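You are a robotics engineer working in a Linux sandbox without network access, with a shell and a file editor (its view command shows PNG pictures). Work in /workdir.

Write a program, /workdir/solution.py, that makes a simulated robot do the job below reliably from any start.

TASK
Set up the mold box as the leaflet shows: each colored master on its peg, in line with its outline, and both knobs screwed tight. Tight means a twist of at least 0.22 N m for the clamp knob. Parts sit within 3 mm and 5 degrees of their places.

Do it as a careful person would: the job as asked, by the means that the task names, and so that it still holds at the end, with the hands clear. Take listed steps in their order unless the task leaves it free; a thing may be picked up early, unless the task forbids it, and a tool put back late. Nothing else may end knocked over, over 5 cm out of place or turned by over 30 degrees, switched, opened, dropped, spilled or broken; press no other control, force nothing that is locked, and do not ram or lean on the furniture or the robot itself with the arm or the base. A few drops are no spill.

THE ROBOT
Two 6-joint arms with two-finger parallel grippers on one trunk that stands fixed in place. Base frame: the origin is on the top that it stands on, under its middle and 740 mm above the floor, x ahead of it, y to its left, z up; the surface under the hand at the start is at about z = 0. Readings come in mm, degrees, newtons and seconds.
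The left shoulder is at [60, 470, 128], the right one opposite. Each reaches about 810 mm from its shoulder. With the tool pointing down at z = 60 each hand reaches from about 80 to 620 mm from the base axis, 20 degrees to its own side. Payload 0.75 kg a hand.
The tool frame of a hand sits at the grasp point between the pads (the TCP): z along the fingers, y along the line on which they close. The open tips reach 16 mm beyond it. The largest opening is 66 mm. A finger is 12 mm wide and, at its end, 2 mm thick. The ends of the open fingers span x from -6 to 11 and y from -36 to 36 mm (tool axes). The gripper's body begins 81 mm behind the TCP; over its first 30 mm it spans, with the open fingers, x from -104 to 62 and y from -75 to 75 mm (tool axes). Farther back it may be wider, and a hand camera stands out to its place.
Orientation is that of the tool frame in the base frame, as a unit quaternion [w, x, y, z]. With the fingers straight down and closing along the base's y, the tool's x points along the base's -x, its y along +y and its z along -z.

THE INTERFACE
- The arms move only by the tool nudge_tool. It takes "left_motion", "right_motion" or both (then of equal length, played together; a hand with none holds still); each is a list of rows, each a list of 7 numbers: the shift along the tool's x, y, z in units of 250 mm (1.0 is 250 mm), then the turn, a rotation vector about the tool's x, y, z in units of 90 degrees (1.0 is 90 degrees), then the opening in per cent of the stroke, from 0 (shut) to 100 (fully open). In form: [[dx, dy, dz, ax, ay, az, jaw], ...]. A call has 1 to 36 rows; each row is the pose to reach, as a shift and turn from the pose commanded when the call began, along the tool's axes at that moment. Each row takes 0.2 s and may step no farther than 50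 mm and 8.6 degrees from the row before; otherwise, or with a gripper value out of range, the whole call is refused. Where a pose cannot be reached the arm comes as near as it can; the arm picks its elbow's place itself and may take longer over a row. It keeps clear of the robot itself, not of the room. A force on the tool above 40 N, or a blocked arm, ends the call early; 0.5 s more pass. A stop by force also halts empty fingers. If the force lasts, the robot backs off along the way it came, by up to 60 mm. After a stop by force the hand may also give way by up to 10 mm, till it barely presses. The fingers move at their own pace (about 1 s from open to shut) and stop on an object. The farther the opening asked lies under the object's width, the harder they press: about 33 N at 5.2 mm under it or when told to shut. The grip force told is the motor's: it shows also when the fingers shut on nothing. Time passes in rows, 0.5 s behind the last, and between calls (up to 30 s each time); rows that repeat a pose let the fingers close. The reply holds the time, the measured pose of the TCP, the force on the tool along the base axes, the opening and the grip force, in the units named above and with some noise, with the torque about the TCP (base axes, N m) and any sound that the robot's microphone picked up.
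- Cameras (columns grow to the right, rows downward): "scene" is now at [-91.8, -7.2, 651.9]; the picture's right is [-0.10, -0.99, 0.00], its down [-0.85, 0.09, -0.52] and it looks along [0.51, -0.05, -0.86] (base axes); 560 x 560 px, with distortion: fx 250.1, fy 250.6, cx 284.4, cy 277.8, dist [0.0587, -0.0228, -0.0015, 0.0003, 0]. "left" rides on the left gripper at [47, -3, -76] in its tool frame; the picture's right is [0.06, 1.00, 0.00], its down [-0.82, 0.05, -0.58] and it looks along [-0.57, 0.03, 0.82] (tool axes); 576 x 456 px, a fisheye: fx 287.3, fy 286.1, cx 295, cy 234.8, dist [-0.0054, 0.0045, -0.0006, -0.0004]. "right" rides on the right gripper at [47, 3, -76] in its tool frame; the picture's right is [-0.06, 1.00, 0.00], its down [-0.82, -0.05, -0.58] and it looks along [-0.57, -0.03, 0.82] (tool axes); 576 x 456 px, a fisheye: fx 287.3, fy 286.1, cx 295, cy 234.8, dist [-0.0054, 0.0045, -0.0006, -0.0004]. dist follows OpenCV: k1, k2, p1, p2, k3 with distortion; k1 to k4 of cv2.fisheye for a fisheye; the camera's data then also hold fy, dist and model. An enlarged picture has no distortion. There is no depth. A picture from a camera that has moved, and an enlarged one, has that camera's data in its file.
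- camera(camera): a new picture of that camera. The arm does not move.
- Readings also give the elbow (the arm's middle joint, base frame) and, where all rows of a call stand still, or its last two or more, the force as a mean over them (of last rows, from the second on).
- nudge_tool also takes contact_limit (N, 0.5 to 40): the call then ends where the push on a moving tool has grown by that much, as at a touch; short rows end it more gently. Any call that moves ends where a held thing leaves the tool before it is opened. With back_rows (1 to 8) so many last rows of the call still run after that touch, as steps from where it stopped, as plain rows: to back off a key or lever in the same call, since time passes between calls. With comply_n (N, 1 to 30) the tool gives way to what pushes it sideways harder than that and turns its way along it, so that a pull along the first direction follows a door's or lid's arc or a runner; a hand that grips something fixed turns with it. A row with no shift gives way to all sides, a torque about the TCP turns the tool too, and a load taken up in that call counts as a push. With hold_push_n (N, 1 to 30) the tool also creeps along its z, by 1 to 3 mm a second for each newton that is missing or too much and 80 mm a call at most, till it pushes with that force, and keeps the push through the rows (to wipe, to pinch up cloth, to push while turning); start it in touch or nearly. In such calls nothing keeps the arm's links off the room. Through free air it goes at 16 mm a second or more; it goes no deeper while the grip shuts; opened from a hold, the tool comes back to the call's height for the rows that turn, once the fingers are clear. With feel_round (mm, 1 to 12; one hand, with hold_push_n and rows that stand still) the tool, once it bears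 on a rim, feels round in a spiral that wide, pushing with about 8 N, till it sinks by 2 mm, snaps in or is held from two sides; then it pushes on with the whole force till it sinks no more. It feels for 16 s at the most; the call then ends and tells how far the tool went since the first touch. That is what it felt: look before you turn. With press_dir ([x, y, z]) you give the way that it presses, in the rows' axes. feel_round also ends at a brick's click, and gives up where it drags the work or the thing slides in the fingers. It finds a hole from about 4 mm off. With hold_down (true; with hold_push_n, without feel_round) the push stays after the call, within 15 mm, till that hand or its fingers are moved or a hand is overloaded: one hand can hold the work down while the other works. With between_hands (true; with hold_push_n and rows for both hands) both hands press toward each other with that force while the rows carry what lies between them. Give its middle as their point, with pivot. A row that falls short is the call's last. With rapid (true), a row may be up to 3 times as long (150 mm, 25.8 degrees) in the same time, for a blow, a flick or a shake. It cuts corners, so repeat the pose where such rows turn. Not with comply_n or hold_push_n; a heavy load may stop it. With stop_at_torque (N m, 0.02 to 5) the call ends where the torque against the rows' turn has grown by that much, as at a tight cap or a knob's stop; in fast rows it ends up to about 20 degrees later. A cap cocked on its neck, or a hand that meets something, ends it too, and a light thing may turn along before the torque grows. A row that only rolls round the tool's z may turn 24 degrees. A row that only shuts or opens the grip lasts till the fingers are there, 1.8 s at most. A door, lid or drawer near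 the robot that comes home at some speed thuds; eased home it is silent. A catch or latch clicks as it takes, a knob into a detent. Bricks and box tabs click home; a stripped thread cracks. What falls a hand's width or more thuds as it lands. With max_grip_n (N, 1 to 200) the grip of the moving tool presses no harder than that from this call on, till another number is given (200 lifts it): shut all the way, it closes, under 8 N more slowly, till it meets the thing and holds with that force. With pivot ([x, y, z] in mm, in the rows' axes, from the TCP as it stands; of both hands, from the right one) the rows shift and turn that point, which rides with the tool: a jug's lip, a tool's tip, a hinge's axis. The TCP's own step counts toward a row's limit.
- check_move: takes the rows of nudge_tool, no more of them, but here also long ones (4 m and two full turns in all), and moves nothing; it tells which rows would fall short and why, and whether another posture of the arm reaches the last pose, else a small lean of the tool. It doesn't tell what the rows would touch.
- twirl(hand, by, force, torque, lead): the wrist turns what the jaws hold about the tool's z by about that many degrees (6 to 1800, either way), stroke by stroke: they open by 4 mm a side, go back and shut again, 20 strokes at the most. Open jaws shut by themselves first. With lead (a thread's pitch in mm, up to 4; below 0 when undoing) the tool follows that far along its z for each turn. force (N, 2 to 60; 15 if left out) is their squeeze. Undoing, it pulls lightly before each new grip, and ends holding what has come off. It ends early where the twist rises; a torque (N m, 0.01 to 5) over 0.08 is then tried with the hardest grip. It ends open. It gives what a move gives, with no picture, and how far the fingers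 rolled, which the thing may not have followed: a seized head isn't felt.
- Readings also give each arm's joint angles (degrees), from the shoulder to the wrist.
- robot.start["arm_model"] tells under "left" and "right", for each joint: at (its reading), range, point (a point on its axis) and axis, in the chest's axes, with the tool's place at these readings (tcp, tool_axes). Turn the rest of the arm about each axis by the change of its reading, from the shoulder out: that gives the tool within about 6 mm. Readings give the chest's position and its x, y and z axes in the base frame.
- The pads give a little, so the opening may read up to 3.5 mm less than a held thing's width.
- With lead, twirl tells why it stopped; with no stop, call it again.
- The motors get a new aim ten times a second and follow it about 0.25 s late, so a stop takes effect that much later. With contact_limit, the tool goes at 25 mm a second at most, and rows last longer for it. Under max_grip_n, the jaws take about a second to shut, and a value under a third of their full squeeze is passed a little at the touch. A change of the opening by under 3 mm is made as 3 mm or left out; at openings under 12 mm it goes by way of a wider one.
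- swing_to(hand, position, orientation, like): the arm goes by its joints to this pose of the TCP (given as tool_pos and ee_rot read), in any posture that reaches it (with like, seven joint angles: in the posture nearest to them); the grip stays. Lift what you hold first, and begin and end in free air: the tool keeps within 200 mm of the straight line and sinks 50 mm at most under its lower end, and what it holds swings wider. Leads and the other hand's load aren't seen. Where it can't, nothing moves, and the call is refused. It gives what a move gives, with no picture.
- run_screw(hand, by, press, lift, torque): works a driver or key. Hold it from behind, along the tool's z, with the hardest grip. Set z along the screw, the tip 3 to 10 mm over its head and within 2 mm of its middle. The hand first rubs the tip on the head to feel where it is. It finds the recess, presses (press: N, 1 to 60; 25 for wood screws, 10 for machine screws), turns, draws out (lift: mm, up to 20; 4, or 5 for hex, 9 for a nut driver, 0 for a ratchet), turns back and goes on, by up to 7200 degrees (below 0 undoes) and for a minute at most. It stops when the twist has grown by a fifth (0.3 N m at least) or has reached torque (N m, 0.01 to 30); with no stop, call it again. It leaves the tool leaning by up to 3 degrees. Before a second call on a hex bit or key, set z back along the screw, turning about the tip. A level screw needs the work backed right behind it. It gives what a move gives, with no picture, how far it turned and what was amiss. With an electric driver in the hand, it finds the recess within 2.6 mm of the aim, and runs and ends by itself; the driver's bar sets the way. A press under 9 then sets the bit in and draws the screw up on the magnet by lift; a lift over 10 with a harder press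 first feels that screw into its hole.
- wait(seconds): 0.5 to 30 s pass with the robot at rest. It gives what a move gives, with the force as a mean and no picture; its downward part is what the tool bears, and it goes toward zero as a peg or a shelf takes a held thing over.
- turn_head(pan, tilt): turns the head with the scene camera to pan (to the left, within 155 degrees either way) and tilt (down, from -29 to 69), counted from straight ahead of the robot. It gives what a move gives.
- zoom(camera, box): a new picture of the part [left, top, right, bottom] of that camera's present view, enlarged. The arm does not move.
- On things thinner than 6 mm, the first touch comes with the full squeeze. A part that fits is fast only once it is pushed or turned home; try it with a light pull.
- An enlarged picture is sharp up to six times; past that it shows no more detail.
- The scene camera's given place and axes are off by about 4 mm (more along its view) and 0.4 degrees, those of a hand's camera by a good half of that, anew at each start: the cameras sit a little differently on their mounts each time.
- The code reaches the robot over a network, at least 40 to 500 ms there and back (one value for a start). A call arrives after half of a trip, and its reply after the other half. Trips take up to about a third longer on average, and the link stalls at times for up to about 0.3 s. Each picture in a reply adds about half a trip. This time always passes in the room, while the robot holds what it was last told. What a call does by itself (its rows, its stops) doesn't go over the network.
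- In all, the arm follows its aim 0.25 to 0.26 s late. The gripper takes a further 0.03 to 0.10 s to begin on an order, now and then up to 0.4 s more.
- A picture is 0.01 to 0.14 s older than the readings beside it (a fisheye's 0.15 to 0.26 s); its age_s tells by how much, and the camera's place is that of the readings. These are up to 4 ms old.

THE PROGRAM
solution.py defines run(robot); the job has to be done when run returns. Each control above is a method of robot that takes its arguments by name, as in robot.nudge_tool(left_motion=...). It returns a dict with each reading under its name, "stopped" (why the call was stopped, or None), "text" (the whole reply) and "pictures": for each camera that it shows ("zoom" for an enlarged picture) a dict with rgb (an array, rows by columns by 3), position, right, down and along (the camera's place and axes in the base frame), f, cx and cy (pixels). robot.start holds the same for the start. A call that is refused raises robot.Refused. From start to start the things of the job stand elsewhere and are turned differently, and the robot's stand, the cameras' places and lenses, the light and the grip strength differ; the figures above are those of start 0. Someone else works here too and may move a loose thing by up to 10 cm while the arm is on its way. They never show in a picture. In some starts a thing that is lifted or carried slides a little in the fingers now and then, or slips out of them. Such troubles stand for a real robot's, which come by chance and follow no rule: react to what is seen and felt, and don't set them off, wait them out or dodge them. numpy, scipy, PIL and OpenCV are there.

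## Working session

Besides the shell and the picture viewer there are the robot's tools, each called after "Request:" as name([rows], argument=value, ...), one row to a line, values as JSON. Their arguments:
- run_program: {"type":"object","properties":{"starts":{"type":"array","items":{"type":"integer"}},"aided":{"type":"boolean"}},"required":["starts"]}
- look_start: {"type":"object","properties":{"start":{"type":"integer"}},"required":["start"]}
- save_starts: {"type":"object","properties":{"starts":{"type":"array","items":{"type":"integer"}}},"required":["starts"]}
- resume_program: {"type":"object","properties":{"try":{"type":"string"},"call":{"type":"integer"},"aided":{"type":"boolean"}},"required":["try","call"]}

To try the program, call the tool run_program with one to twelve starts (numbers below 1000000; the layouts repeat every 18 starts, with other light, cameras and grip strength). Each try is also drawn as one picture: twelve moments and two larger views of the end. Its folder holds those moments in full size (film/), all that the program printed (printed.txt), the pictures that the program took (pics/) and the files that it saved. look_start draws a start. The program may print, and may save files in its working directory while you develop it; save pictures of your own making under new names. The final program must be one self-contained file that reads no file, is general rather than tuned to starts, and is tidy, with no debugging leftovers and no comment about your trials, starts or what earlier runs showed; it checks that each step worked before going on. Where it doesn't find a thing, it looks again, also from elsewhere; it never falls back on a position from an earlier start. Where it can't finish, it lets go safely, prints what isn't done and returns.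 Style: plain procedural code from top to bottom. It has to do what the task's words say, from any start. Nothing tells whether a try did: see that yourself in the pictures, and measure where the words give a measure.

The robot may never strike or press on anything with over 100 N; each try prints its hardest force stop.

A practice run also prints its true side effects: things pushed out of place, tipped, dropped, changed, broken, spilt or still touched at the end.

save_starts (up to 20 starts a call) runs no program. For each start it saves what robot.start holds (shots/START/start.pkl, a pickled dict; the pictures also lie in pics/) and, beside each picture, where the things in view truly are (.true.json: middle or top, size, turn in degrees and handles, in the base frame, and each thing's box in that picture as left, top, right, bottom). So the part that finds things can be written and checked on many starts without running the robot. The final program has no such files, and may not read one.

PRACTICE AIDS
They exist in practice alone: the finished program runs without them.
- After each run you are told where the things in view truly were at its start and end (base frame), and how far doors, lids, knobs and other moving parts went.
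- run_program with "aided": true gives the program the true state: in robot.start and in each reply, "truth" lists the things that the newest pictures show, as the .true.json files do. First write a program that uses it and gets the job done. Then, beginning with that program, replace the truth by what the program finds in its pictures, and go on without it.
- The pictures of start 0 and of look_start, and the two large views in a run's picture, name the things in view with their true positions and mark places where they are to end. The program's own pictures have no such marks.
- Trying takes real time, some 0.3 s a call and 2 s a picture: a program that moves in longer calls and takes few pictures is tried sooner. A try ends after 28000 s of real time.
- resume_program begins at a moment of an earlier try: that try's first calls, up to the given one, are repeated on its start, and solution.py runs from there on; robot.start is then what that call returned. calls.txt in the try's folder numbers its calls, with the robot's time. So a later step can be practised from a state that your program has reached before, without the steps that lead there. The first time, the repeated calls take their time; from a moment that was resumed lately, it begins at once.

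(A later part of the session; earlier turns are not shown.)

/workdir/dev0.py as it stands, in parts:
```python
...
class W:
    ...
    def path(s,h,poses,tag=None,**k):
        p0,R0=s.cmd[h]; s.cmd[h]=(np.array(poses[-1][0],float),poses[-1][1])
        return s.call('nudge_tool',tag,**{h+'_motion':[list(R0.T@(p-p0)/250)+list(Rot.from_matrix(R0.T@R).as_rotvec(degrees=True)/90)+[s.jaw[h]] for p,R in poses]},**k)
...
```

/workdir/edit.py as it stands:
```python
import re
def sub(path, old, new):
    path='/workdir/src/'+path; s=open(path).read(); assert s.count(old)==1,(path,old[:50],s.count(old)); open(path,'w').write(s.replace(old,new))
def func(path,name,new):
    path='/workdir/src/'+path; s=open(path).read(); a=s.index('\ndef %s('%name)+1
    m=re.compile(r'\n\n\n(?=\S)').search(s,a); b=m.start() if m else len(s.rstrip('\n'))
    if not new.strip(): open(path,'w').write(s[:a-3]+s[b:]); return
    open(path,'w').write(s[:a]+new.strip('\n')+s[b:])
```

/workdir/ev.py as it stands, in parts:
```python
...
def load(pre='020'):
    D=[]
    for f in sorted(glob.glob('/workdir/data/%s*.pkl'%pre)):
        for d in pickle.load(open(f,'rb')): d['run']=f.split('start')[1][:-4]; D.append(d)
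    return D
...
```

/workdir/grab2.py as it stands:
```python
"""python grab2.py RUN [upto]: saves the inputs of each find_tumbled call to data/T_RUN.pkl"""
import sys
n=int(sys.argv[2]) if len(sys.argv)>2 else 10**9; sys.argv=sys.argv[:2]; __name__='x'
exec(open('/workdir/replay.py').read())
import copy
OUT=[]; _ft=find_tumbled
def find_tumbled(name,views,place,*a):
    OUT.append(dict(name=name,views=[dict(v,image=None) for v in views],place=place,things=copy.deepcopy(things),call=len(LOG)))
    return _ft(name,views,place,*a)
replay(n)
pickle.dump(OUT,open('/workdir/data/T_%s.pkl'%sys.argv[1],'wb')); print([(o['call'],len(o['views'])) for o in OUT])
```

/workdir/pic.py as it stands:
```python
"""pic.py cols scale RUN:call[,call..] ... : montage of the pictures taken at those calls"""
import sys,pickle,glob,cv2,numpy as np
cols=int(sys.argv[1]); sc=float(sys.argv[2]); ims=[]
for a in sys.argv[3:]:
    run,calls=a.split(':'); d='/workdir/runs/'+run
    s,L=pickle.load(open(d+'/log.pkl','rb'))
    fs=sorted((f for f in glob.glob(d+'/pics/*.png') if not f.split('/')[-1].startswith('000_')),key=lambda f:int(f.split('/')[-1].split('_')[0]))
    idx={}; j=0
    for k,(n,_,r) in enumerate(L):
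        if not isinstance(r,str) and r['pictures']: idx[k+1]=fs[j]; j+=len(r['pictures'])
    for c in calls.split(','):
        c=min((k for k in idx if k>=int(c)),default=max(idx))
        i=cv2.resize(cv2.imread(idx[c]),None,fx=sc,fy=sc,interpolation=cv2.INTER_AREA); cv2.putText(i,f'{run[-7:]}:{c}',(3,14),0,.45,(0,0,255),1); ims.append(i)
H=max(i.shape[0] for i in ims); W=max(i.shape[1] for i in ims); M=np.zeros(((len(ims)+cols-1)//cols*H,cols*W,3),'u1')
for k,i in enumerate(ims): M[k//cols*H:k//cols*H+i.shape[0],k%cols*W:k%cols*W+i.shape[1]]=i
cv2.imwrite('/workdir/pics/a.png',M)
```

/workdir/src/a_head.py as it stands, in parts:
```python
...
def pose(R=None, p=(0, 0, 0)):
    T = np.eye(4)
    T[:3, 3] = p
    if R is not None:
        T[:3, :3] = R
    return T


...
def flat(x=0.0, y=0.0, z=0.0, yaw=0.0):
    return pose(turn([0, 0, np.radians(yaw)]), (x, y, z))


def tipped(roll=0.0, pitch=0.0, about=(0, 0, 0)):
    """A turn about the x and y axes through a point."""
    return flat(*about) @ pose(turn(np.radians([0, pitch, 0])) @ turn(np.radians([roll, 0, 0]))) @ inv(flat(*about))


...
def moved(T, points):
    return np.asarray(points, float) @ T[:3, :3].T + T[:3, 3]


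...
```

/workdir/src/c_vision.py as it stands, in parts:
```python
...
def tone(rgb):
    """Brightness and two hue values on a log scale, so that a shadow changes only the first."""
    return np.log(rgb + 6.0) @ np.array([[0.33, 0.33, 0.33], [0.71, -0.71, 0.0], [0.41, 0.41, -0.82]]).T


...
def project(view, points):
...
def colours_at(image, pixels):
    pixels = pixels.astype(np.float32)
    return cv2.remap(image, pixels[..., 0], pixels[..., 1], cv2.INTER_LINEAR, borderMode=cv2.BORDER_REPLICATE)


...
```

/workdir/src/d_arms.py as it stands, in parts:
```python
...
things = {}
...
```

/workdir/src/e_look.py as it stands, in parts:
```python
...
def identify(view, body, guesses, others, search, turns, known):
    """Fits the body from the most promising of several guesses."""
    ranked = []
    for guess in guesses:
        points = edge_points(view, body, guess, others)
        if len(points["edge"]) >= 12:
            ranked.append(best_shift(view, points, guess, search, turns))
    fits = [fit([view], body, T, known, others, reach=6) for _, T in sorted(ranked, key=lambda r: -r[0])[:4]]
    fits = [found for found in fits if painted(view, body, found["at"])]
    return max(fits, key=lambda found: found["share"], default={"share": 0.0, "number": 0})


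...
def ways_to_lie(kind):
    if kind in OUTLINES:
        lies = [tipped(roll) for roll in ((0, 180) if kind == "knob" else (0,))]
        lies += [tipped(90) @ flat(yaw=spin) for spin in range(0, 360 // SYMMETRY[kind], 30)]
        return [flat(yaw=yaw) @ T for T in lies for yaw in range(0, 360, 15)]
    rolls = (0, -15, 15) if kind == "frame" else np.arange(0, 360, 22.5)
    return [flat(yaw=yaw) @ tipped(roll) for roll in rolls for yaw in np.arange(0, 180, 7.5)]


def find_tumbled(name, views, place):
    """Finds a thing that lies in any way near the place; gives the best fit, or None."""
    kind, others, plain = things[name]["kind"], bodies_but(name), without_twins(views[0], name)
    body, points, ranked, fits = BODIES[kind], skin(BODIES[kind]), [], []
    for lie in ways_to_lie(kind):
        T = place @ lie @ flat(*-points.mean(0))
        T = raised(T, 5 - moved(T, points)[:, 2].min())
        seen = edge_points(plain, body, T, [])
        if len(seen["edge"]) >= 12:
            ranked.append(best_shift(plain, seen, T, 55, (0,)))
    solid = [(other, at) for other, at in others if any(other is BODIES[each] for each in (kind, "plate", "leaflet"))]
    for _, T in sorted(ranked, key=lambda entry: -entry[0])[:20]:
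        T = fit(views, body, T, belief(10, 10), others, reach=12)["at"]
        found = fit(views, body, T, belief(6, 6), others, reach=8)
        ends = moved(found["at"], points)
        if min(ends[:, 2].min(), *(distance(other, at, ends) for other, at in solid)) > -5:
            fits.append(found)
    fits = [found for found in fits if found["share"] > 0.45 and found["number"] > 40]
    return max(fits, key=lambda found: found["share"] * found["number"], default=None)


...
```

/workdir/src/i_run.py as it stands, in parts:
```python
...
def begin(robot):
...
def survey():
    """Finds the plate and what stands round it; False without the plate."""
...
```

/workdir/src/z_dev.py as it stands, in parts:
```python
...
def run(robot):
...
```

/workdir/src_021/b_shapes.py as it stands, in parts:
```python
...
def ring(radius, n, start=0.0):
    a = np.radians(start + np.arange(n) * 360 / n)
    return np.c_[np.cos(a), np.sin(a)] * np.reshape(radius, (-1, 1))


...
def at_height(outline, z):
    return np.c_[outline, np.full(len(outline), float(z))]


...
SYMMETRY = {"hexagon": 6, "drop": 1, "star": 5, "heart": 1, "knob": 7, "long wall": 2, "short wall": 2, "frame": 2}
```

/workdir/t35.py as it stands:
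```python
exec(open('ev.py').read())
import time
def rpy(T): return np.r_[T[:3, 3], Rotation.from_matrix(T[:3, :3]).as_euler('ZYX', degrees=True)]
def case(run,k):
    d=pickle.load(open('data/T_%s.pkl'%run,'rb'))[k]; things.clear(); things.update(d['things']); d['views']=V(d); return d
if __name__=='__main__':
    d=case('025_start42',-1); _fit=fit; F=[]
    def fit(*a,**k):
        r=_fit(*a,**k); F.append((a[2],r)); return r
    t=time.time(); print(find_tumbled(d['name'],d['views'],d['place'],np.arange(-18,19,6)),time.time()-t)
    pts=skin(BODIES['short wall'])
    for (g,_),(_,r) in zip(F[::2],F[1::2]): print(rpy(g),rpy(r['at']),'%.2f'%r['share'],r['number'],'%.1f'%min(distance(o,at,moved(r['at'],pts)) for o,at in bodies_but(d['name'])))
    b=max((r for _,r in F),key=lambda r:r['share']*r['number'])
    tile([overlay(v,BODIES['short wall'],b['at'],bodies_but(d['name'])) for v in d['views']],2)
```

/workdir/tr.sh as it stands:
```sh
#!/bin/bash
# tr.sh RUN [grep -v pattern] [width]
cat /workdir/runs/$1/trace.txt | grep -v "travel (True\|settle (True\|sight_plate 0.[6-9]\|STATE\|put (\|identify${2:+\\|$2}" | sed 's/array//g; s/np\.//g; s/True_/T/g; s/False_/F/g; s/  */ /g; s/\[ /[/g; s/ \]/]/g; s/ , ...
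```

Request:
run_program(starts=[20,25,30])

```text
start 20: the program ran to its end; ended at 2113 s after 601 calls; force stops 0; side effects: none; picture: runs/029_start20/film.png
truly, at the start (base frame, mm): heart master middle [333.0, -146.0, 9.0], turned 168.0 degrees; star master middle [470.0, -51.0, 9.0], turned 15.0 degrees; drop master middle [412.0, -242.0, 9.0], turned -107.0 degrees; hexagon master middle [482.0, -402.0, 9.0], turned -153.0 degrees; long wall middle [322.0, 314.0, 29.0], turned -109.0 degrees; short wall middle [282.0, 328.0, 29.0], turned -109.0 degrees; long wall middle [401.0, 287.0, 29.0], turned -109.0 degrees; short wall middle [361.0, 301.0, 29.0], turned -109.0 degrees; clamp frame middle [171.0, -251.0, 18.0], turned -59.0 degrees; clamp knob middle [476.0, 266.0, 10.0], turned 42.0 degrees; clamp knob middle [149.0, 159.0, 10.0], turned -159.0 degrees; wall rack middle [342.0, 307.0, 9.0], turned -109.0 degrees; frame rest middle [171.0, -251.0, 7.0], turned -59.0 degrees; leaflet middle [633.0, 106.0, 133.0], turned -88.0 degrees
truly, at the end (base frame, mm):

start 25: the program ran to its end; ended at 2717 s after 914 calls; force stops 0; side effects: none; picture: runs/029_start25/film.png
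truly, at the start (base frame, mm): heart master middle [377.0, -383.0, 9.0], turned 53.0 degrees; star master middle [117.0, 4.0, 9.0], turned 70.0 degrees; drop master middle [542.0, -391.0, 9.0], turned -68.0 degrees; hexagon master middle [410.0, -131.0, 9.0], turned -54.0 degrees; long wall middle [252.0, 271.0, 29.0], turned -96.0 degrees; short wall middle [211.0, 276.0, 29.0], turned -96.0 degrees; long wall middle [336.0, 262.0, 29.0], turned -96.0 degrees; short wall middle [294.0, 267.0, 29.0], turned -96.0 degrees; clamp frame middle [186.0, -281.0, 18.0], turned -72.0 degrees; clamp knob middle [479.0, 345.0, 10.0], turned 27.0 degrees; clamp knob middle [146.0, 109.0, 10.0], turned 167.0 degrees; leaflet middle [571.0, -120.0, 133.0], turned -89.0 degrees; frame rest middle [186.0, -281.0, 7.0], turned -72.0 degrees; wall rack middle [273.0, 269.0, 9.0], turned -96.0 degrees
truly, at the end (base frame, mm):

start 30: the program ran to its end; ended at 1911 s after 563 calls; force stops 0; side effects: none; picture: runs/029_start30/film.png
truly, at the start (base frame, mm): heart master middle [507.0, -244.0, 9.0], turned -166.0 degrees; star master middle [430.0, -89.0, 9.0], turned -162.0 degrees; drop master middle [148.0, 37.0, 9.0], turned -66.0 degrees; hexagon master middle [423.0, 48.0, 9.0], turned -69.0 degrees; long wall middle [290.0, 316.0, 29.0], turned -81.0 degrees; short wall middle [248.0, 310.0, 29.0], turned -81.0 degrees; long wall middle [372.0, 330.0, 29.0], turned -81.0 degrees; short wall middle [331.0, 323.0, 29.0], turned -81.0 degrees; clamp frame middle [196.0, -265.0, 18.0], turned -68.0 degrees; clamp knob middle [489.0, 345.0, 10.0], turned 69.0 degrees; clamp knob middle [144.0, 181.0, 10.0], turned -71.0 degrees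; wall rack middle [310.0, 320.0, 9.0], turned -81.0 degrees; leaflet middle [631.0, 67.0, 133.0], turned -96.0 degrees; frame rest middle [196.0, -265.0, 7.0], turned -68.0 degrees
truly, at the end (base frame, mm): heart master middle [507.0, -244.0, 9.0], turned -166.0 degrees; star master middle [430.0, -89.0, 9.0], turned -162.0 degrees; drop master middle [148.0, 37.0, 9.0], turned -66.0 degrees; hexagon master middle [105.0, -61.0, 9.0], turned 0.0 degrees; long wall middle [290.0, 316.0, 29.0], turned -81.0 degrees; short wall middle [248.0, 310.0, 29.0], turned -81.0 degrees; long wall middle [372.0, 330.0, 29.0], turned -81.0 degrees; short wall middle [331.0, 323.0, 29.0], turned -81.0 degrees; clamp frame middle [196.0, -265.0, 18.0], turned -68.0 degrees; clamp knob middle [489.0, 345.0, 10.0], turned 69.0 degrees; clamp knob middle [144.0, 181.0, 10.0], turned -71.0 degrees; wall rack middle [310.0, 320.0, 9.0], turned -81.0 degrees; frame rest middle [196.0, -265.0, 7.0], turned -68.0 degrees
```

```bash
cd /workdir; python summ.py 029; for s in 20 25 30; do ./tr.sh 029_start$s "" 130 | grep "DROP\|find_tumbled\|handover\|MISSING\|Error\|find_near_seat.*F"; done
```

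```text
20 |he p2 |dr travel!@70 unload look |dr |dr unload down unload look travel!@117 |dr p5! p5! down unload look travel!@179 |dr p5! p5! down unload look travel!@245 |dr p5! p5! down unload look travel!@305 |dr p4! p5! down unload look travel!@371 |dr p4! p5! down unload look travel!@432 |dr p5! p5! down unload look travel!@492 |dr p5! p5! down unload look travel!@551 |dr p5! p5! down unload
25 nf |he travel!@56 unload look |he p2 |dr down |dr p2 |st p2 |he!pick@149 look |he travel!@164 unload look |he |he!pick@190 down unload look |he |he unload down unload look |he p3 |lo2 p6 |lo1 p2 |sh2 down |sh2 p5 |sh1 p5 nf look |fr travel!@423 unload look |fr p4 |kn1 travel!@478 down! unload look |kn1 |kn1!pick@509 down unload look |kn1 |kn1 unload down unload look STOP@562:None clock: 1643.0 left_tool_pos: [306.0, 399.1,  |kn1!pick@562 look STOP@578:None clock: 1689.4 left_tool_pos: [306.2, 399.6,  |kn1!pick@578 look STOP@593:None clock: 1732.7 left_tool_pos: [306.3, 399.6,  |kn1!pick@593 look travel!@604 |kn1!pick@604 look STOP@614:None clock: 1797.7 left_tool_pos: [306.3, 399.6,  travel!@614 |kn1!pick@614 look STOP@630:None clock: 1852.4 left_tool_pos: [306.3, 399.6,  |kn1!pick@630 look travel!@641 |kn1!pick@641 |kn2 travel!@650 unload look |kn2 |kn2!pick@687 down unload look |kn2 |kn2!pick@714 down unload look |kn2 |kn2!pick@741 down unload look |kn2 |kn2!pick@769 down unload look |kn2 |kn2!pick@796 down unload look |kn2 |kn2!pick@823 down unload look |kn2 |kn2!pick@851 down unload look |kn2 |kn2!pick@878 down unload look |kn2 |kn2!pick@905 down unload
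30 |he travel!@48 unload look |he |he unload down unload look |he p5! p4! down unload look |he p5! p5! down unload look |he p5! p5! down unload look travel!@276 |he p5! p5! down unload look |he p5! p5! down unload look |he p5! p4! down unload look travel!@456 |he p5! p4! down unload look |he p5! p5! down unload
[70] DROP drop 6 24 [358.6 -130.2 135.8] 0.0
[78] find_tumbled (([385.1, -188.8, 0., -106.3]), ('0.95', 78, ([390.8, -188.1, 14.5, 73.1, 10.5, 88.6]))) (8.0s)
[82] find_tumbled (([399.3, -191.4, 0., 73.1]), ('0.92', 101, ([391., -187.9, 15., 72.5, 13., 88.4]))) (7.6s)
[88] handover_way ('left', 3.0, ([6., 3., 19.]), 'lean', 14, 18, ([244., -127.3, 84.7, -172.6])) (2.8s)
[113] find_tumbled (([120.8, -35.4, 0., 0.1]), ('0.74', 63, ([119.5, -35., -0.2, 1.4, -0.2, -0.6]))) (7.5s)
[117] find_tumbled (([119.6, -38.9, 0., 1.4]), ('0.85', 74, ([119.4, -33.9, 1.4, 1.5, 0.9, 0.1]))) (7.7s)
[175] find_tumbled (([118.5, -35.2, 0., 0.]), ('0.81', 68, ([119.7, -33.7, -0.4, 0.3, -0., 0.3]))) (7.0s)
[179] find_tumbled (([119.7, -37.8, 0., 0.3]), ('0.88', 77, ([119.4, -32.6, 1.6, 0.3, 0.5, -0.1]))) (7.4s)
[241] find_tumbled (([121.7, -33.3, 0., 0.]), ('0.79', 66, ([121.9, -31.8, 0.5, 0.9, 1.9, -1.7]))) (6.9s)
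[245] find_tumbled (([122.2, -35.6, 0., 0.9]), ('0.86', 76, ([122.1, -31., 1.6, 2.4, 1.1, 0.4]))) (7.8s)
[301] find_tumbled (([119.4, -34.9, 0., 0.1]), ('0.80', 68, ([119., -34., 0.8, 5., -0.4, -0.3]))) (7.8s)
[305] find_tumbled (([119.3, -38., 0., 5.]), ('0.87', 76, ([118.5, -34.5, 1., 2.9, 1.7, -1.2]))) (7.6s)
[367] find_tumbled (([118.2, -33.9, 0., 0.1]), ('0.86', 74, ([119.4, -32.6, 1.6, 0.7, 1.1, 0.3]))) (7.2s)
[371] find_tumbled (([119.6, -36.7, 0., 0.7]), ('0.84', 74, ([119.6, -32.6, 1., 0.4, 1., 0.4]))) (7.3s)
[428] find_tumbled (([122.8, -35.6, 0., 0.]), ('0.84', 71, ([123.1, -33.6, 1.9, 0.7, 0.4, 0.2]))) (7.7s)
[432] find_tumbled (([123.2, -37.7, 0., 0.7]), ('0.86', 76, ([122.8, -33.8, 1.2, 0.3, 1.4, -0.]))) (7.4s)
[488] find_tumbled (([120.6, -33.9, 0., 0.1]), ('0.80', 68, ([120., -32.5, 1.5, 0.3, 1.4, -0.3]))) (7.0s)
[492] find_tumbled (([120.2, -36.5, 0., 0.3]), ('0.88', 76, ([120.4, -31.9, 2., 1.6, -0., 1.5]))) (7.6s)
[547] find_tumbled (([121.9, -35.1, 0., 0.3]), ('0.78', 67, ([121.5, -33.2, 1.5, 3.6, 0.4, 0.1]))) (7.6s)
[551] find_tumbled (([121.8, -37.2, 0., 3.6]), ('0.85', 73, ([121.2, -33.3, 0.7, 3.7, 0.9, -0.1]))) (7.6s)
[600] MISSING drop
[56] DROP hexagon 3 15 [347.1 -106.7 84.1] 0.0
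[63] find_tumbled (([407.3, -127.9, 0., 126.6]), ('0.88', 99, ([410., -118.8, -0.2, 120.4, 3.4, -3.6]))) (4.1s)
[67] find_tumbled (([408.1, -116.7, 0., 120.4]), ('0.90', 93, ([409.2, -118.9, -0., 3.4, -1.8, -1.1]))) (3.4s)
[152] find_near_seat ('heart', False, False) 
[164] DROP heart 3 31 [411.3 -267.6 88.3] 0.0
[174] find_tumbled (([438.2, -316.5, 0., 61.]), ('0.84', 100, ([449.3, -304.3, 12.7, -128.2, -50.8, 88.9]))) (8.0s)
[178] find_tumbled (([443.7, -296.9, 0., -128.2]), ('0.73', 93, ([451.4, -302., 19.3, -112.3, -86.6, 73.3]))) (8.9s)
[186] handover_way ('left', 4.3, ([0., 4., 21.]), 'lean', 14, 18, ([84.2, 143.6, 84.4, 7.8])) (2.5s)
[202] find_tumbled (([447.8, -297.8, 0., -131.9]), ('0.82', 80, ([449.5, -305.2, 13.2, -126.9, -54.1, 88.2]))) (8.5s)
[206] find_tumbled (([443.9, -297.7, 0., -126.9]), ('0.80', 93, ([436., -293.3, 17.2, -128., 22.2, -90.8]))) (9.2s)
[212] handover_way ('left', 2.0, ([0., 7., 20.]), 'lean', 0, 18, ([84.2, 142.7, 85.7, 30.])) (2.8s)
[236] find_tumbled (([117.9, -32.9, 0., 135.2]), ('1.00', 93, ([118.4, -26.8, -2.5, -104.9, -0.1, 2.8]))) (8.4s)
[240] find_tumbled (([120.8, -27.4, 0., -104.9]), ('0.89', 81, ([118., -27.5, -2.4, -105.3, -2.1, 1.3]))) (8.5s)
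[397] find_near_seat ('frame', False, False) 
[406] find_tumbled (([220.8, -362.2, 0., 0.]), None) (15.0s)
[410] find_tumbled (([160.1, -205.8, 0., 0.]), ('0.65', 284, ([183.4, -280.3, 14.2, 108.5, 0.4, 0.3]))) (14.1s)
[414] find_tumbled (([183.4, -280.3, 0., 108.5]), ('0.63', 240, ([183.8, -280., 13.9, 108.5, 0.2, -0.6]))) (14.5s)
[423] DROP frame 6 16 [299.4 -142.3 133.6] 0.0
[432] find_near_seat ('drop', False, T) 
[438] find_tumbled (([214.3, -208., 0., -71.7]), ('0.56', 345, ([194.6, -231.4, 17.5, -62.3, 1.4, 3.9]))) (14.8s)
[442] find_tumbled (([194.4, -231.6, 0., -62.3]), ('0.57', 225, ([194.7, -231., 17.3, -62.4, 1.2, 3.7]))) (15.9s)
[465] MISSING None
[478] DROP knob 1 5 12 [123.8 -14.2 54.3] 0.0
[483] find_near_seat ('long wall 1', False, T) 
[488] find_near_seat ('drop', False, T) 
[494] find_tumbled (([134.9, 58.9, 0., -146.1]), ('0.86', 62, ([102.5, 78.5, 20.3, 96.3, -1.7, 179.2]))) (3.6s)
[498] find_tumbled (([102.6, 78.9, 0., 96.3]), ('0.90', 60, ([102.4, 79., 21.7, 47.7, 1.4, -178.5]))) (3.5s)
[504] handover_way ('right', 3.4, ([5., -3., 21.]), 'lean', 14, 18, ([84.7, -79.7, 146.8, 154.1])) (9.3s)
[521] find_tumbled (([100.6, 77.5, 0., -56.]), ('0.77', 61, ([102.3, 77.5, 20.7, -107.6, 0.2, -176.5]))) (3.4s)
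[525] find_tumbled (([103., 77.4, 0., -107.6]), ('0.87', 66, ([102.3, 77.9, 20.7, 47.9, -3.4, -179.5]))) (3.6s)
[532] handover_way ('right', 4.0, ([5., -3., 21.]), 'lean', 14, 18, ([84.7, -79.7, 146.8, 154.2])) (9.1s)
[554] find_tumbled (([120.3, -30.2, 0., 102.8]), ('0.86', 64, ([119.6, -31.9, 23.8, 127.4, 4.2, 179.8]))) (3.5s)
[558] find_tumbled (([120.1, -32.6, 0., 127.4]), ('0.91', 62, ([120.1, -32., 23.5, 24.2, 2.9, 178.6]))) (3.6s)
[567] find_tumbled (([120.3, -30.2, 0., 102.8]), ('0.87', 68, ([119.7, -31.9, 22.9, 127., 3.1, 179.5]))) (3.6s)
[571] find_tumbled (([120.2, -32.4, 0., 127.]), ('0.90', 63, ([120.7, -32.1, 23., 23.7, 4.6, 180.]))) (3.5s)
[583] find_tumbled (([120.3, -30.2, 0., 102.8]), ('0.83', 60, ([119.8, -32.3, 22.9, -26.5, -2., -179.2]))) (3.8s)
[587] find_tumbled (([120.2, -32.4, 0., -26.5]), ('0.86', 64, ([119.9, -32.1, 23.5, -76.6, -1.8, -179.4]))) (3.6s)
[598] find_tumbled (([120.3, -30.2, 0., 102.8]), ('0.86', 69, ([119.8, -31.9, 23.3, 24.3, -1.6, 177.2]))) (3.7s)
[602] find_tumbled (([120.3, -32.3, 0., 24.3]), ('0.91', 64, ([120.6, -32.4, 23.2, -178.7, -3.1, 178.8]))) (3.6s)
[608] find_tumbled (([120.3, -30.2, 0., 102.8]), ('0.85', 61, ([119.7, -32.1, 23.3, -26.5, -1.7, -179.7]))) (3.8s)
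[612] find_tumbled (([120., -32.2, 0., -26.5]), ('0.90', 63, ([119.9, -31.8, 23.8, 126.1, 3.7, -179.3]))) (3.5s)
[619] find_tumbled (([120.3, -30.2, 0., 102.8]), ('0.85', 60, ([119.6, -32.5, 24., 25.4, -2.6, 179.]))) (3.6s)
[623] find_tumbled (([120.2, -32.4, 0., 25.4]), ('0.90', 62, ([120.8, -32.1, 23.5, 175.3, -4.3, -179.]))) (3.7s)
[635] find_tumbled (([120.3, -30.2, 0., 102.8]), ('0.82', 59, ([119.7, -32.2, 23., 23.8, -2.3, 178.7]))) (3.7s)
[639] find_tumbled (([120.2, -32.2, 0., 23.8]), ('0.94', 66, ([120.7, -32.5, 24., -179.8, -3.2, 177.7]))) (3.6s)
[641] MISSING knob 1
[650] DROP knob 2 9 31 [414. 249.7 138.3] 0.0
[654] find_near_seat ('short wall 1', False, T) 
[655] find_near_seat ('long wall 1', False, T) 
[660] find_near_seat ('drop', False, T) 
[666] find_tumbled (([447.1, 308.1, 0., -127.3]), None) (4.0s)
[670] find_tumbled (([409.8, 248.9, 0., -127.3]), ('0.78', 46, ([461.2, 235.6, 17.1, -97., -2.4, -178.8]))) (3.6s)
[674] find_tumbled (([461.4, 235.1, 0., -97.]), ('0.86', 63, ([461.1, 235.4, 18.4, 55.2, 1.1, -179.7]))) (3.5s)
[682] handover_way ('right', 3.3, ([5., -3., 21.]), 'lean', 14, 18, ([84.7, -79.7, 146.8, 154.2])) (9.8s)
[699] find_tumbled (([461.3, 235.2, 0., -45.9]), ('0.86', 62, ([461.9, 235.1, 20., -45.1, 0.8, -176.7]))) (3.2s)
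[703] find_tumbled (([462.3, 235.7, 0., -45.1]), ('0.84', 65, ([462.5, 235.5, 20.1, 161., -1.2, -179.6]))) (3.3s)
[709] handover_way ('right', 3.8, ([5., -3., 21.]), 'lean', 14, 18, ([84.7, -79.7, 146.8, 154.1])) (9.1s)
[726] find_tumbled (([462.7, 235.3, 0., -45.5]), ('0.83', 58, ([463.7, 235.7, 19.1, 159.6, 0.2, 176.7]))) (3.2s)
[730] find_tumbled (([463.9, 236.3, 0., 159.6]), ('0.83', 54, ([463.7, 235.6, 21.1, 110.4, 0.5, 179.7]))) (3.2s)
[736] handover_way ('right', 3.9, ([5., -3., 21.]), 'lean', 14, 18, ([84.7, -79.7, 146.8, 154.2])) (8.5s)
[753] find_tumbled (([464.2, 234.7, 0., -45.3]), ('0.88', 57, ([464.7, 235.5, 19.4, 3.8, -2.4, 178.8]))) (3.2s)
[757] find_tumbled (([465.2, 235.3, 0., 3.8]), ('0.92', 60, ([465.6, 236., 18.9, 5.5, 2., 179.2]))) (3.2s)
[764] handover_way ('right', 3.8, ([5., -3., 21.]), 'lean', 14, 18, ([84.7, -79.7, 146.8, 154.2])) (8.8s)
[781] find_tumbled (([464.6, 236., 0., -46.5]), ('0.89', 63, ([465.3, 236.4, 19.7, -46.2, -0.4, -176.7]))) (2.7s)
[785] find_tumbled (([465.8, 236.8, 0., -46.2]), ('0.85', 61, ([465.8, 235.8, 19.5, -150.5, 1.8, 177.1]))) (2.8s)
[791] handover_way ('right', 3.9, ([5., -3., 21.]), 'lean', 14, 18, ([84.7, -79.7, 146.8, 154.1])) (7.4s)
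[808] find_tumbled (([466.1, 236.3, 0., -46.6]), ('0.85', 60, ([467.2, 236.3, 18.6, 56.2, -3.1, -179.7]))) (3.4s)
[812] find_tumbled (([467.5, 236.8, 0., 56.2]), ('0.91', 63, ([467.6, 236.8, 17.9, 107.6, -0.8, -178.9]))) (3.3s)
[818] handover_way ('right', 4.0, ([5., -3., 21.]), 'lean', 14, 18, ([84.7, -79.6, 146.9, 154.2])) (9.5s)
[835] find_tumbled (([468.4, 234.6, 0., -46.6]), ('0.85', 60, ([469., 234.8, 19.3, -46.2, 1.3, -177.3]))) (3.3s)
[839] find_tumbled (([469.2, 235.3, 0., -46.2]), ('0.86', 65, ([469.4, 234.8, 19.7, -97.5, 1.2, 178.4]))) (3.5s)
[846] handover_way ('right', 3.7, ([5., -3., 21.]), 'lean', 14, 18, ([84.7, -79.7, 146.8, 154.1])) (8.7s)
[863] find_tumbled (([469.2, 233.9, 0., -46.1]), ('0.87', 60, ([469.8, 234.9, 19.2, -45.7, -1.2, -178.9]))) (3.2s)
[867] find_tumbled (([470.1, 234.9, 0., -45.7]), ('0.87', 61, ([470., 234.3, 18.6, -149.3, 3.1, 177.6]))) (3.4s)
[873] handover_way ('right', 3.7, ([5., -3., 21.]), 'lean', 14, 18, ([84.7, -79.6, 146.8, 154.2])) (8.9s)
[890] find_tumbled (([470.7, 233.1, 0., -45.9]), ('0.85', 61, ([471.3, 233., 19.1, -148.4, 3.5, 177.9]))) (3.2s)
[894] find_tumbled (([471.7, 233.7, 0., -148.4]), ('0.88', 67, ([471.7, 233.8, 18.3, -147.9, -0.6, 179.5]))) (3.2s)
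[900] handover_way ('right', 3.5, ([5., -3., 21.]), 'lean', 14, 18, ([84.7, -79.6, 146.8, 154.2])) (9.7s)
[913] MISSING knob 2
[48] DROP hexagon 9 17 [284.4 21.1 81.5] 0.0
[55] find_tumbled (([354.1, 34.6, 0., -69.3]), ('0.88', 102, ([319.4, 51.6, 37.1, 157.6, 0.2, 88.8]))) (4.7s)
[59] find_tumbled (([320.7, 60.8, 0., 157.6]), ('0.91', 125, ([325.8, 68.8, 37.2, -24.6, -54.2, 93.7]))) (4.1s)
[66] handover_way ('right', 2.1, ([2., -3., 20.]), 'lean', 0, 18, ([77.9, 155.2, 82.6, -170.6])) (2.4s)
[92] find_tumbled (([97.9, -56.7, 0., 120.3]), ('0.78', 90, ([99.5, -58.3, -0.1, 180., -1.2, -0.5]))) (3.9s)
[96] find_tumbled (([97.4, -58.4, 0., 180.]), ('0.79', 89, ([100.1, -58.8, 0.1, 59.1, 0.2, -1.4]))) (3.9s)
[151] find_tumbled (([98.3, -63.6, 0., -120.1]), ('0.99', 104, ([101., -62.4, 1.4, -0.5, 0.1, -1.3]))) (3.7s)
[156] find_tumbled (([103.3, -62.2, 0., -0.5]), ('0.75', 80, ([101.2, -61.7, -0.4, 119.2, 0.7, -0.3]))) (3.5s)
[211] find_tumbled (([100.6, -56.3, 0., 59.9]), ('0.99', 112, ([98.8, -59.4, 1.8, -1.6, 1.7, -1.9]))) (3.6s)
[216] find_tumbled (([101.4, -59.2, 0., -1.6]), ('0.77', 80, ([99.9, -59.1, 1.3, -62.2, -1.7, 1.5]))) (3.5s)
[272] find_tumbled (([99.3, -63.3, 0., -120.]), ('0.94', 99, ([101.2, -62.8, 2.2, -120.4, -1.9, -1.2]))) (3.9s)
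[276] find_tumbled (([100.4, -64.6, 0., -120.4]), ('0.97', 101, ([101.1, -62.9, 1.7, -61.3, -0.6, -2.6]))) (3.8s)
[332] find_tumbled (([98., -63.5, 0., -119.7]), ('0.79', 96, ([101.6, -62.7, 1.5, -121., 1.3, 2.7]))) (3.7s)
[337] find_tumbled (([99.9, -64.7, 0., -121.]), ('0.89', 93, ([99.8, -63.3, 1.1, 58.8, 2.5, 1.4]))) (3.7s)
[388] find_tumbled (([100.3, -56.9, 0., 59.9]), ('1.00', 113, ([98.7, -59.5, 1.5, -61.6, -0.5, -1.8]))) (3.6s)
[392] find_tumbled (([100., -61.3, 0., -61.6]), ('0.90', 91, ([99.2, -58.9, 2.7, -1., -0.2, 0.7]))) (3.6s)
[452] find_tumbled (([100.8, -55.6, 0., 59.9]), ('0.97', 117, ([99.6, -57.9, 2.5, -121., -1., -0.4]))) (3.9s)
[456] find_tumbled (([98.6, -59.8, 0., -121.]), ('0.98', 102, ([99., -58.6, 1.7, 58.2, 2.7, 1.6]))) (3.8s)
[509] find_tumbled (([99.1, -65.2, 0., -119.8]), ('0.90', 93, ([101.1, -64.9, 1.9, -120.3, -3.1, -1.2]))) (3.8s)
[513] find_tumbled (([100.3, -66.6, 0., -120.3]), ('0.99', 109, ([101., -64.7, 2.2, 119.4, 1., 3.5]))) (3.7s)
[562] MISSING hexagon
```

```bash
cd /workdir; python - <<'EOF'
import pickle,glob,cv2,numpy as np
def pic(run,c):
    d='/workdir/runs/'+run; s,L=pickle.load(open(d+'/log.pkl','rb'))
    fs=sorted((f for f in glob.glob(d+'/pics/*.png') if not f.split('/')[-1].startswith('000_')),key=lambda f:int(f.split('/')[-1].split('_')[0]))
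    idx={}; j=0
    for k,(n,_,r) in enumerate(L):
        if not isinstance(r,str) and r['pictures']: idx[k+1]=fs[j]; j+=len(r['pictures'])
    c=min(k for k in idx if k>=c); i=cv2.imread(idx[c])[20:300,150:430].copy(); cv2.putText(i,f'{run[-2:]}:{c}',(3,14),0,.45,(0,0,255),1); return i
ims=[pic('029_start20',c) for c in (82,83,90,118)]+[pic('029_start30',c) for c in (59,96,97,68)]+[pic('029_start25',c) for c in (498,499,508,558)]
cv2.imwrite('pics/a.png',np.vstack([np.hstack(ims[k:k+4]) for k in (0,4,8)]))
EOF
./tr.sh 029_start25 "push" 140 | awk -F'[][]' '($2>=499 && $2<=510) || ($2>=526 && $2<=563) || ($2>=682 && $2<=688)' | grep "fit#\|settle\|travel\|STOP\|pick"
```

```text
[500] fit#827 sight_thing 0.93 57 [-0.7 -0.4 0.4 -0.9 1.4 -1.2]
[504] pick ('knob 1', True, ('left', 5.9, ([-2., -9., -0.]), 'lean', 140, 18, ([102.4, 79., 21.7, -55.2])), 32.3) 
[507] fit#828 sight_load 0.32 11 [0.1 0.1 -0.9 0.3 0.2 0.1]
[507] fit#829 sight_load 0.37 11 [-0.5 -1. -0.5 0.7 0.3 0.1]
[507] fit#830 sight_load 0.23 7 [-0.7 -1.1 -0.9 -0.2 -1.5 -0.8]
[507] fit#831 sight_load 0.21 7 [-0.9 -1.8 0.9 0.9 0.9 0.4]
[507] fit#832 sight_load 0.19 5 [-1.1 -0.2 0.1 -0.5 -1.6 -0.9]
[507] fit#833 sight_load 0.16 6 [-0.5 -2. 1.4 0.2 0.4 0.2]
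[507] fit#834 sight_load 0.42 11 [1.1 0.1 2.2 0.1 -0.1 -0.1]
[507] fit#835 sight_load 0.26 7 [0.9 0. 1.8 0.5 -1.6 -0.9]
[507] fit#836 sight_load 0.21 6 [1. -0.5 3.1 -0.1 0.2 0.1]
[507] fit#837 sight_load 0.30 8 [0.4 0.6 0.5 1.5 -1.3 -0.8]
[507] fit#838 sight_load 0.27 8 [1.6 0.3 3.2 -0.4 0.4 0.2]
[509] fit#839 sight_thing 0.42 18 [0.8 -2.8 -3.9 1.5 -0.1 0.4]
[509] pick ('knob 1', False, ('right', 3.4, ([5., -3., 21.]), 'lean', 14, 18, ([85.7, -75.9, 151.2, 154.1])), 51.3) 
[527] fit#921 sight_thing 1.00 56 [-0.9 -0.4 1.9 -1. 0.4 -0.6]
[532] pick ('knob 1', True, ('left', 5.9, ([-2., -9., -0.]), 'lean', 140, 18, ([102.3, 77.9, 20.7, -54.9])), 32.3) 
[535] fit#922 sight_load 0.10 3 [-0. 0.2 -1.2 0. -0.2 -0.1]
[535] fit#923 sight_load 0.16 5 [-0.7 -1.1 -0.8 0.9 -0. -0.1]
[535] fit#924 sight_load 0.39 13 [-0.7 -0.4 -1.9 2. -0.7 -0.5]
[535] fit#925 sight_load 0.23 9 [-0.9 -2.1 -0. 0.4 0.8 0.4]
[535] fit#926 sight_load 0.33 14 [-0.1 -0.1 -2. 0.2 -0.1 -0.]
[535] fit#927 sight_load 0.21 8 [-0.6 -1.8 0.3 0.5 0.6 0.3]
[535] fit#928 sight_load 0.19 6 [1. 0.4 1.7 0.9 0.1 -0.]
[535] fit#929 sight_load 0.43 13 [0.4 0.1 0.7 1.6 -0.8 -0.5]
[535] fit#930 sight_load 0.24 8 [0.7 -0.6 2.4 -0.5 0.5 0.3]
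[535] fit#931 sight_load 0.52 16 [0.1 0. 0.7 5.4 -2.5 -1.7]
[535] fit#932 sight_load 0.24 7 [1.1 -0.2 2.7 0. 0.6 0.3]
[537] fit#933 sight_thing 0.56 20 [-0. -3.5 -3.2 4.5 -1.6 1.8]
[544] pick ('knob 1', True, ('right', 4.0, ([5., -3., 21.]), 'lean', 14, 18, ([86.1, -76.8, 149.4, 154.6])), 32.6) 
[546] fit#934 sight_load 0.73 32 [0.9 2.7 0.6 -0.2 0. -0.2]
[561] fit#1015 sight_thing 1.00 60 [0.5 -1.3 1.6 1.6 -1.1 1.4]
[562] STOP nudge_tool None clock: 1643.0 left_tool_pos: [306.0, 399.1, 242.0] left_ee_rot: [-0.017, 0.031, 0.999, 0.0] left_force: [0.2, -0.
[562] settle (False, ([-0.3, 1., 0.2, 0.2, -0.1, 0.1]), ([-0., 0.8, -1.3, -0.1, 0.3, 0.3])) 
[562] pick ('knob 1', False, ('right', 6.8, ([-2., -9., -0.]), 'lean', 140, 18, ([120.1, -32., 23.5, 127.1])), 51.3) 
[682] pick ('knob 2', True, ('left', 5.8, ([-2., -9., -0.]), 'lean', 140, 18, ([461.1, 235.4, 18.4, -47.6])), 32.6) 
[685] fit#1630 sight_load 0.24 8 [0.3 -0.2 -0.4 0.2 0.2 0.1]
[685] fit#1631 sight_load 0.26 8 [-0.1 -0.9 -0.2 0.1 0.3 0.1]
[685] fit#1632 sight_load 0.18 6 [-0.2 -0.8 -0.5 0.7 -1.4 -0.8]
[685] fit#1633 sight_load 0.17 6 [-0.2 -1.2 0.8 0.5 0.7 0.3]
[685] fit#1634 sight_load 0.22 7 [-0.6 -0.3 0.3 0.1 -0.8 -0.5]
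[685] fit#1635 sight_load 0.16 6 [-0. -1.6 1.9 -0. 0.2 0.1]
[685] fit#1636 sight_load 0.19 5 [1.6 0.4 2.5 -0.4 0.1 0.1]
[685] fit#1637 sight_load 0.17 4 [1.3 0.2 2.1 -0.1 -1.3 -0.7]
[685] fit#1638 sight_load 0.20 6 [1.3 -0.6 3.7 -0.4 0. 0.]
[685] fit#1639 sight_load 0.17 3 [1.2 0.1 1.9 -0.4 -0.4 -0.2]
[685] fit#1640 sight_load 0.17 5 [2. 0.5 3.5 -0.6 0.3 0.2]
[687] fit#1641 sight_thing 0.48 15 [-0.4 -4.9 -1.1 0.2 -1. -0.2]
[687] pick ('knob 2', False, ('right', 3.3, ([5., -3., 21.]), 'lean', 14, 18, ([84.7, -76.8, 152., 154.2])), 51.3) 
```

View /workdir/pics/a.png

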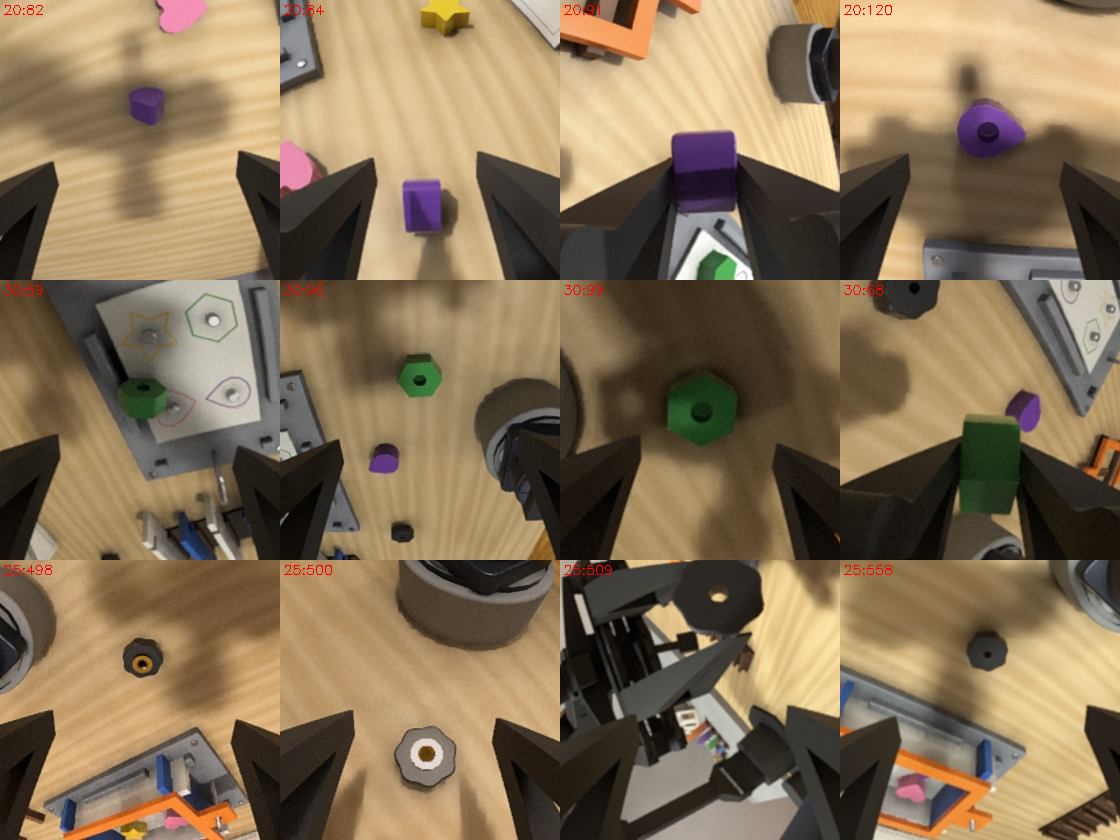

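```bash
cd /workdir; grep -m14 "identify\|find_part" runs/029_start25/trace.txt | sed 's/array//; s/np\.//g' | cut -c1-100 | tail -10; python pic.py 4 0.5 029_start25:8,9,10,11,12,13,14,15; python - <<'EOF'
import sys; sys.path.insert(0,'/workdir')
from edit import *
sub('e_look.py','''        lies = [tipped(roll) for roll in ((0, 180) if kind == "knob" else (0,))]
        lies += [tipped(90) @ flat(yaw=spin) for spin in range(0, 360 // SYMMETRY[kind], 30)]
''','''        lies = [tipped(0), tipped(180)] + [tipped(90) @ flat(yaw=spin) for spin in range(0, 360 // SYMMETRY[kind], 30)]
''')
sub('e_look.py','''def find_tumbled(''','''def underside_mark(view, kind, at):
    """How clearly a master's dark hole, or a knob's bright hub, shows on the face that is up at this pose."""
    def brightness(radius):
        points = moved(at, at_height(ring(radius, 16), 18 * (at[2, 2] > 0)))
        return np.median(tone(colours_at(view["image"], project(view, points)[None])[0])[:, 0])

    return brightness(6.5) - brightness(12.5) if kind == "knob" else brightness(9) - brightness(2.5)


def find_tumbled(''')
EOF
(python grab2.py 029_start20 250 > /dev/null & python grab2.py 029_start30 220 >/dev/null; wait; python grab2.py 029_start25 730 | cut -c1-200)
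```

```text
[7] identify ('0.36', 174, ([ 180.2, -277.7,   17.6,  106.7])) (5.6s)
[8] identify ('0.37', 177, ([ 180.1, -277.6,   17.8,  106.6])) (5.7s)
[9] identify ('0.12', 42, ([220.9, 588.8,  13.9,   0.3])) (6.8s)
[9] find_part ('frame', False) (18.5s)
[11] identify ('0.34', 164, ([ 180.2, -277.8,   17.5,  106.6])) (5.7s)
[12] identify ('0.37', 175, ([ 180.3, -277.8,   17.4,  106.6])) (5.6s)
[13] identify ('0.13', 46, ([220.8, 588.7,  14. ,   0.3])) (7.0s)
[13] find_part ('frame', False) (18.6s)
[14] identify ('1.00', 58, ([ 406.9, -127.7,    0. ,    7. ])) 
[14] find_part ('hexagon', True) 
[(63, 2), (67, 2), (174, 2), (178, 2), (202, 2), (206, 2), (236, 2), (240, 2), (406, 2), (410, 2), (414, 2), (438, 2), (442, 2), (494, 2), (498, 2), (521, 2), (525, 2), (554, 2), (558, 2), (567, 2), (
```

View /workdir/pics/a.png

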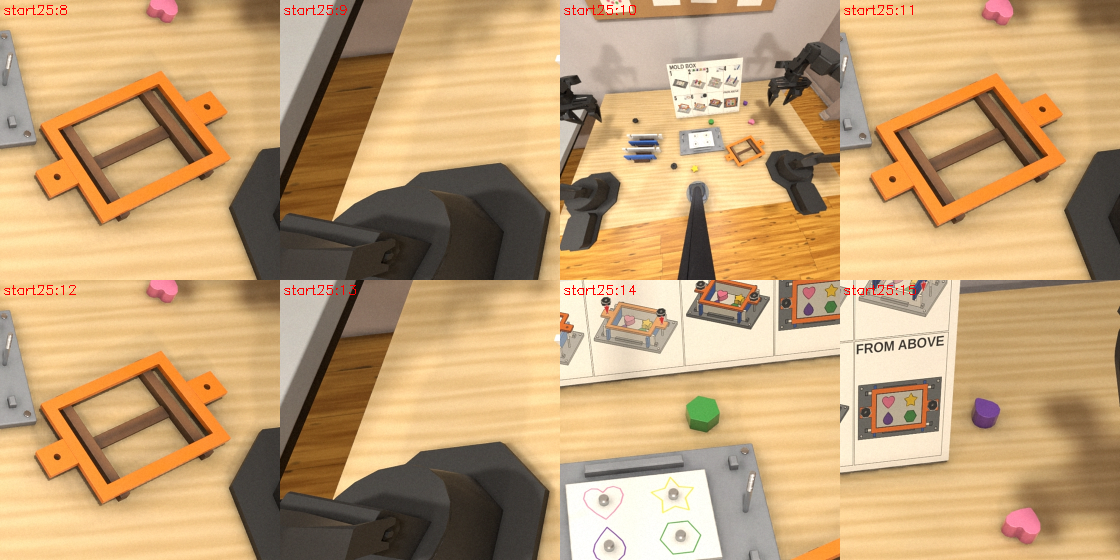

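```bash
cd /workdir; python - <<'EOF'
import sys; sys.path.insert(0,'/workdir')
from edit import *
sub('e_look.py','''    fits = [fit([view], body, T, known, others, reach=6) for _, T in sorted(ranked, key=lambda r: -r[0])[:4]]
''','''    fits = [fit([view], body, T, known, others, reach=6, search=6, turns=(-3.2, -1.6, 0, 1.6, 3.2))
            for _, T in sorted(ranked, key=lambda entry: -entry[0])[:4]]
''')
EOF
cat > m_survey.py <<'EOF'
def dev_main(robot):
    begin(robot); survey()
EOF
cat > t37.py <<'EOF'
exec(open('t35.py').read().split("if __name__")[0])
for run in ('029_start20','029_start30','029_start25'):
    D=pickle.load(open('data/T_%s.pkl'%run,'rb'))
    for k in range(1,len(D),2):
        d=case(run,k); kind=things[d['name']]['kind']
        if kind=='frame': d=case(run,k-1); kind=things[d['name']]['kind']
        if kind=='frame' or (kind=='knob' and d['call']>600 and d['call']<660): continue
        r=find_tumbled(d['name'],d['views'],d['place'])
        if r: print(run[-2:],d['call'],kind,rpy(r['at'])[[2,4,5]],'%.2f'%r['share'],[round(float(underside_mark(v,kind,r['at'])),2) for v in d['views']])
EOF
python t37.py & for r in 029_start25 029_start20 029_start30 027_start23 021_start33 021_start34 021_start35; do python replay.py $r m_survey.py 'replay(); import re; print(sys.argv[1][-2:], " ".join(re.search(r"\(.(\S{4})., (\d+)",l).expand(r"\1/\2") for l in TRACE if "identify" in l))'; done; wait
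```

```text
diverged at 8 zoom camera
25 0.79/71 0.98/779 1.00/61 0.94/563 0.68/326 0.00/0
20 0.79/69 0.99/802 1.00/58 0.94/539 0.74/369 0.96/52 0.95/41 0.63/33 1.00/58 0.74/28 0.76/34
30 0.79/66 0.99/794 1.00/56 0.92/576 0.69/333 1.00/51 0.93/56 0.69/40 1.00/49 0.73/32 0.76/31
23 0.68/50 0.97/764 1.00/71 0.93/554 0.68/373 0.97/67 0.95/54 0.68/63 1.00/59 0.76/32 0.40/12 0.00/0 0.92/35
33 0.72/50 0.98/781 1.00/63 0.96/546 0.69/361 1.00/91 0.94/51 0.64/42 0.98/58 0.82/37 0.73/30
34 0.66/52 0.97/781 1.00/69 0.92/551 0.76/451 1.00/65 0.96/49 0.63/46 1.00/64 0.77/44 0.93/37
20 82 drop [15.  13.  88.4] 0.92 [-0.01, 0.01]
20 117 drop [ 19.4  -0.9 179.9] 0.85 [0.23, 0.8]
20 179 drop [ 1.6  0.5 -0.1] 0.88 [0.24, 0.77]
20 245 drop [ 19.6  -1.1 179.6] 0.86 [0.23, 0.78]
30 59 hexagon [ 37.2 -54.2  93.7] 0.91 [0.0, 0.01]
30 96 hexagon [ 0.1  0.2 -1.4] 0.79 [0.93, 0.9]
30 156 hexagon [-0.4  0.7 -0.3] 0.75 [0.12, 0.79]
30 216 hexagon [  19.3   -0.  -178.6] 0.75 [0.03, 0.89]
25 67 hexagon [  17.9   -1.7 -178.9] 0.89 [-0.0, -0.0]
25 178 heart [ 19.3 -86.6  73.3] 0.73 [-0.0, -0.14]
25 206 heart [ 17.2  22.2 -90.8] 0.80 [0.0, 0.11]
25 240 heart [ 15.6   2.1 178.7] 0.89 [-0.01, 0.0]
25 494 knob [ 20.3  -1.7 179.2] 0.86 [0.6, 0.45]
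25 521 knob [  20.7    0.2 -176.5] 0.77 [0.71, 0.3]
25 554 knob [ 23.8   4.2 179.8] 0.86 [0.01, -0.04]
25 567 knob [ 22.9   3.1 179.5] 0.87 [0.01, -0.04]
25 583 knob [  22.9   -2.  -179.2] 0.83 [0.01, -0.05]
25 598 knob [ 23.3  -1.6 177.2] 0.86 [0.01, -0.06]
25 674 knob [  18.4    1.1 -179.7] 0.86 [0.59, 0.75]
25 703 knob [  20.1   -1.2 -179.6] 0.84 [0.64, 0.78]
25 730 knob [ 21.1   0.5 179.7] 0.83 [0.69, 0.71]
35 0.79/67 0.99/804 1.00/61 0.95/575 0.66/348 1.00/67 0.96/43 0.89/65 1.00/54 0.76/31 0.69/27
```

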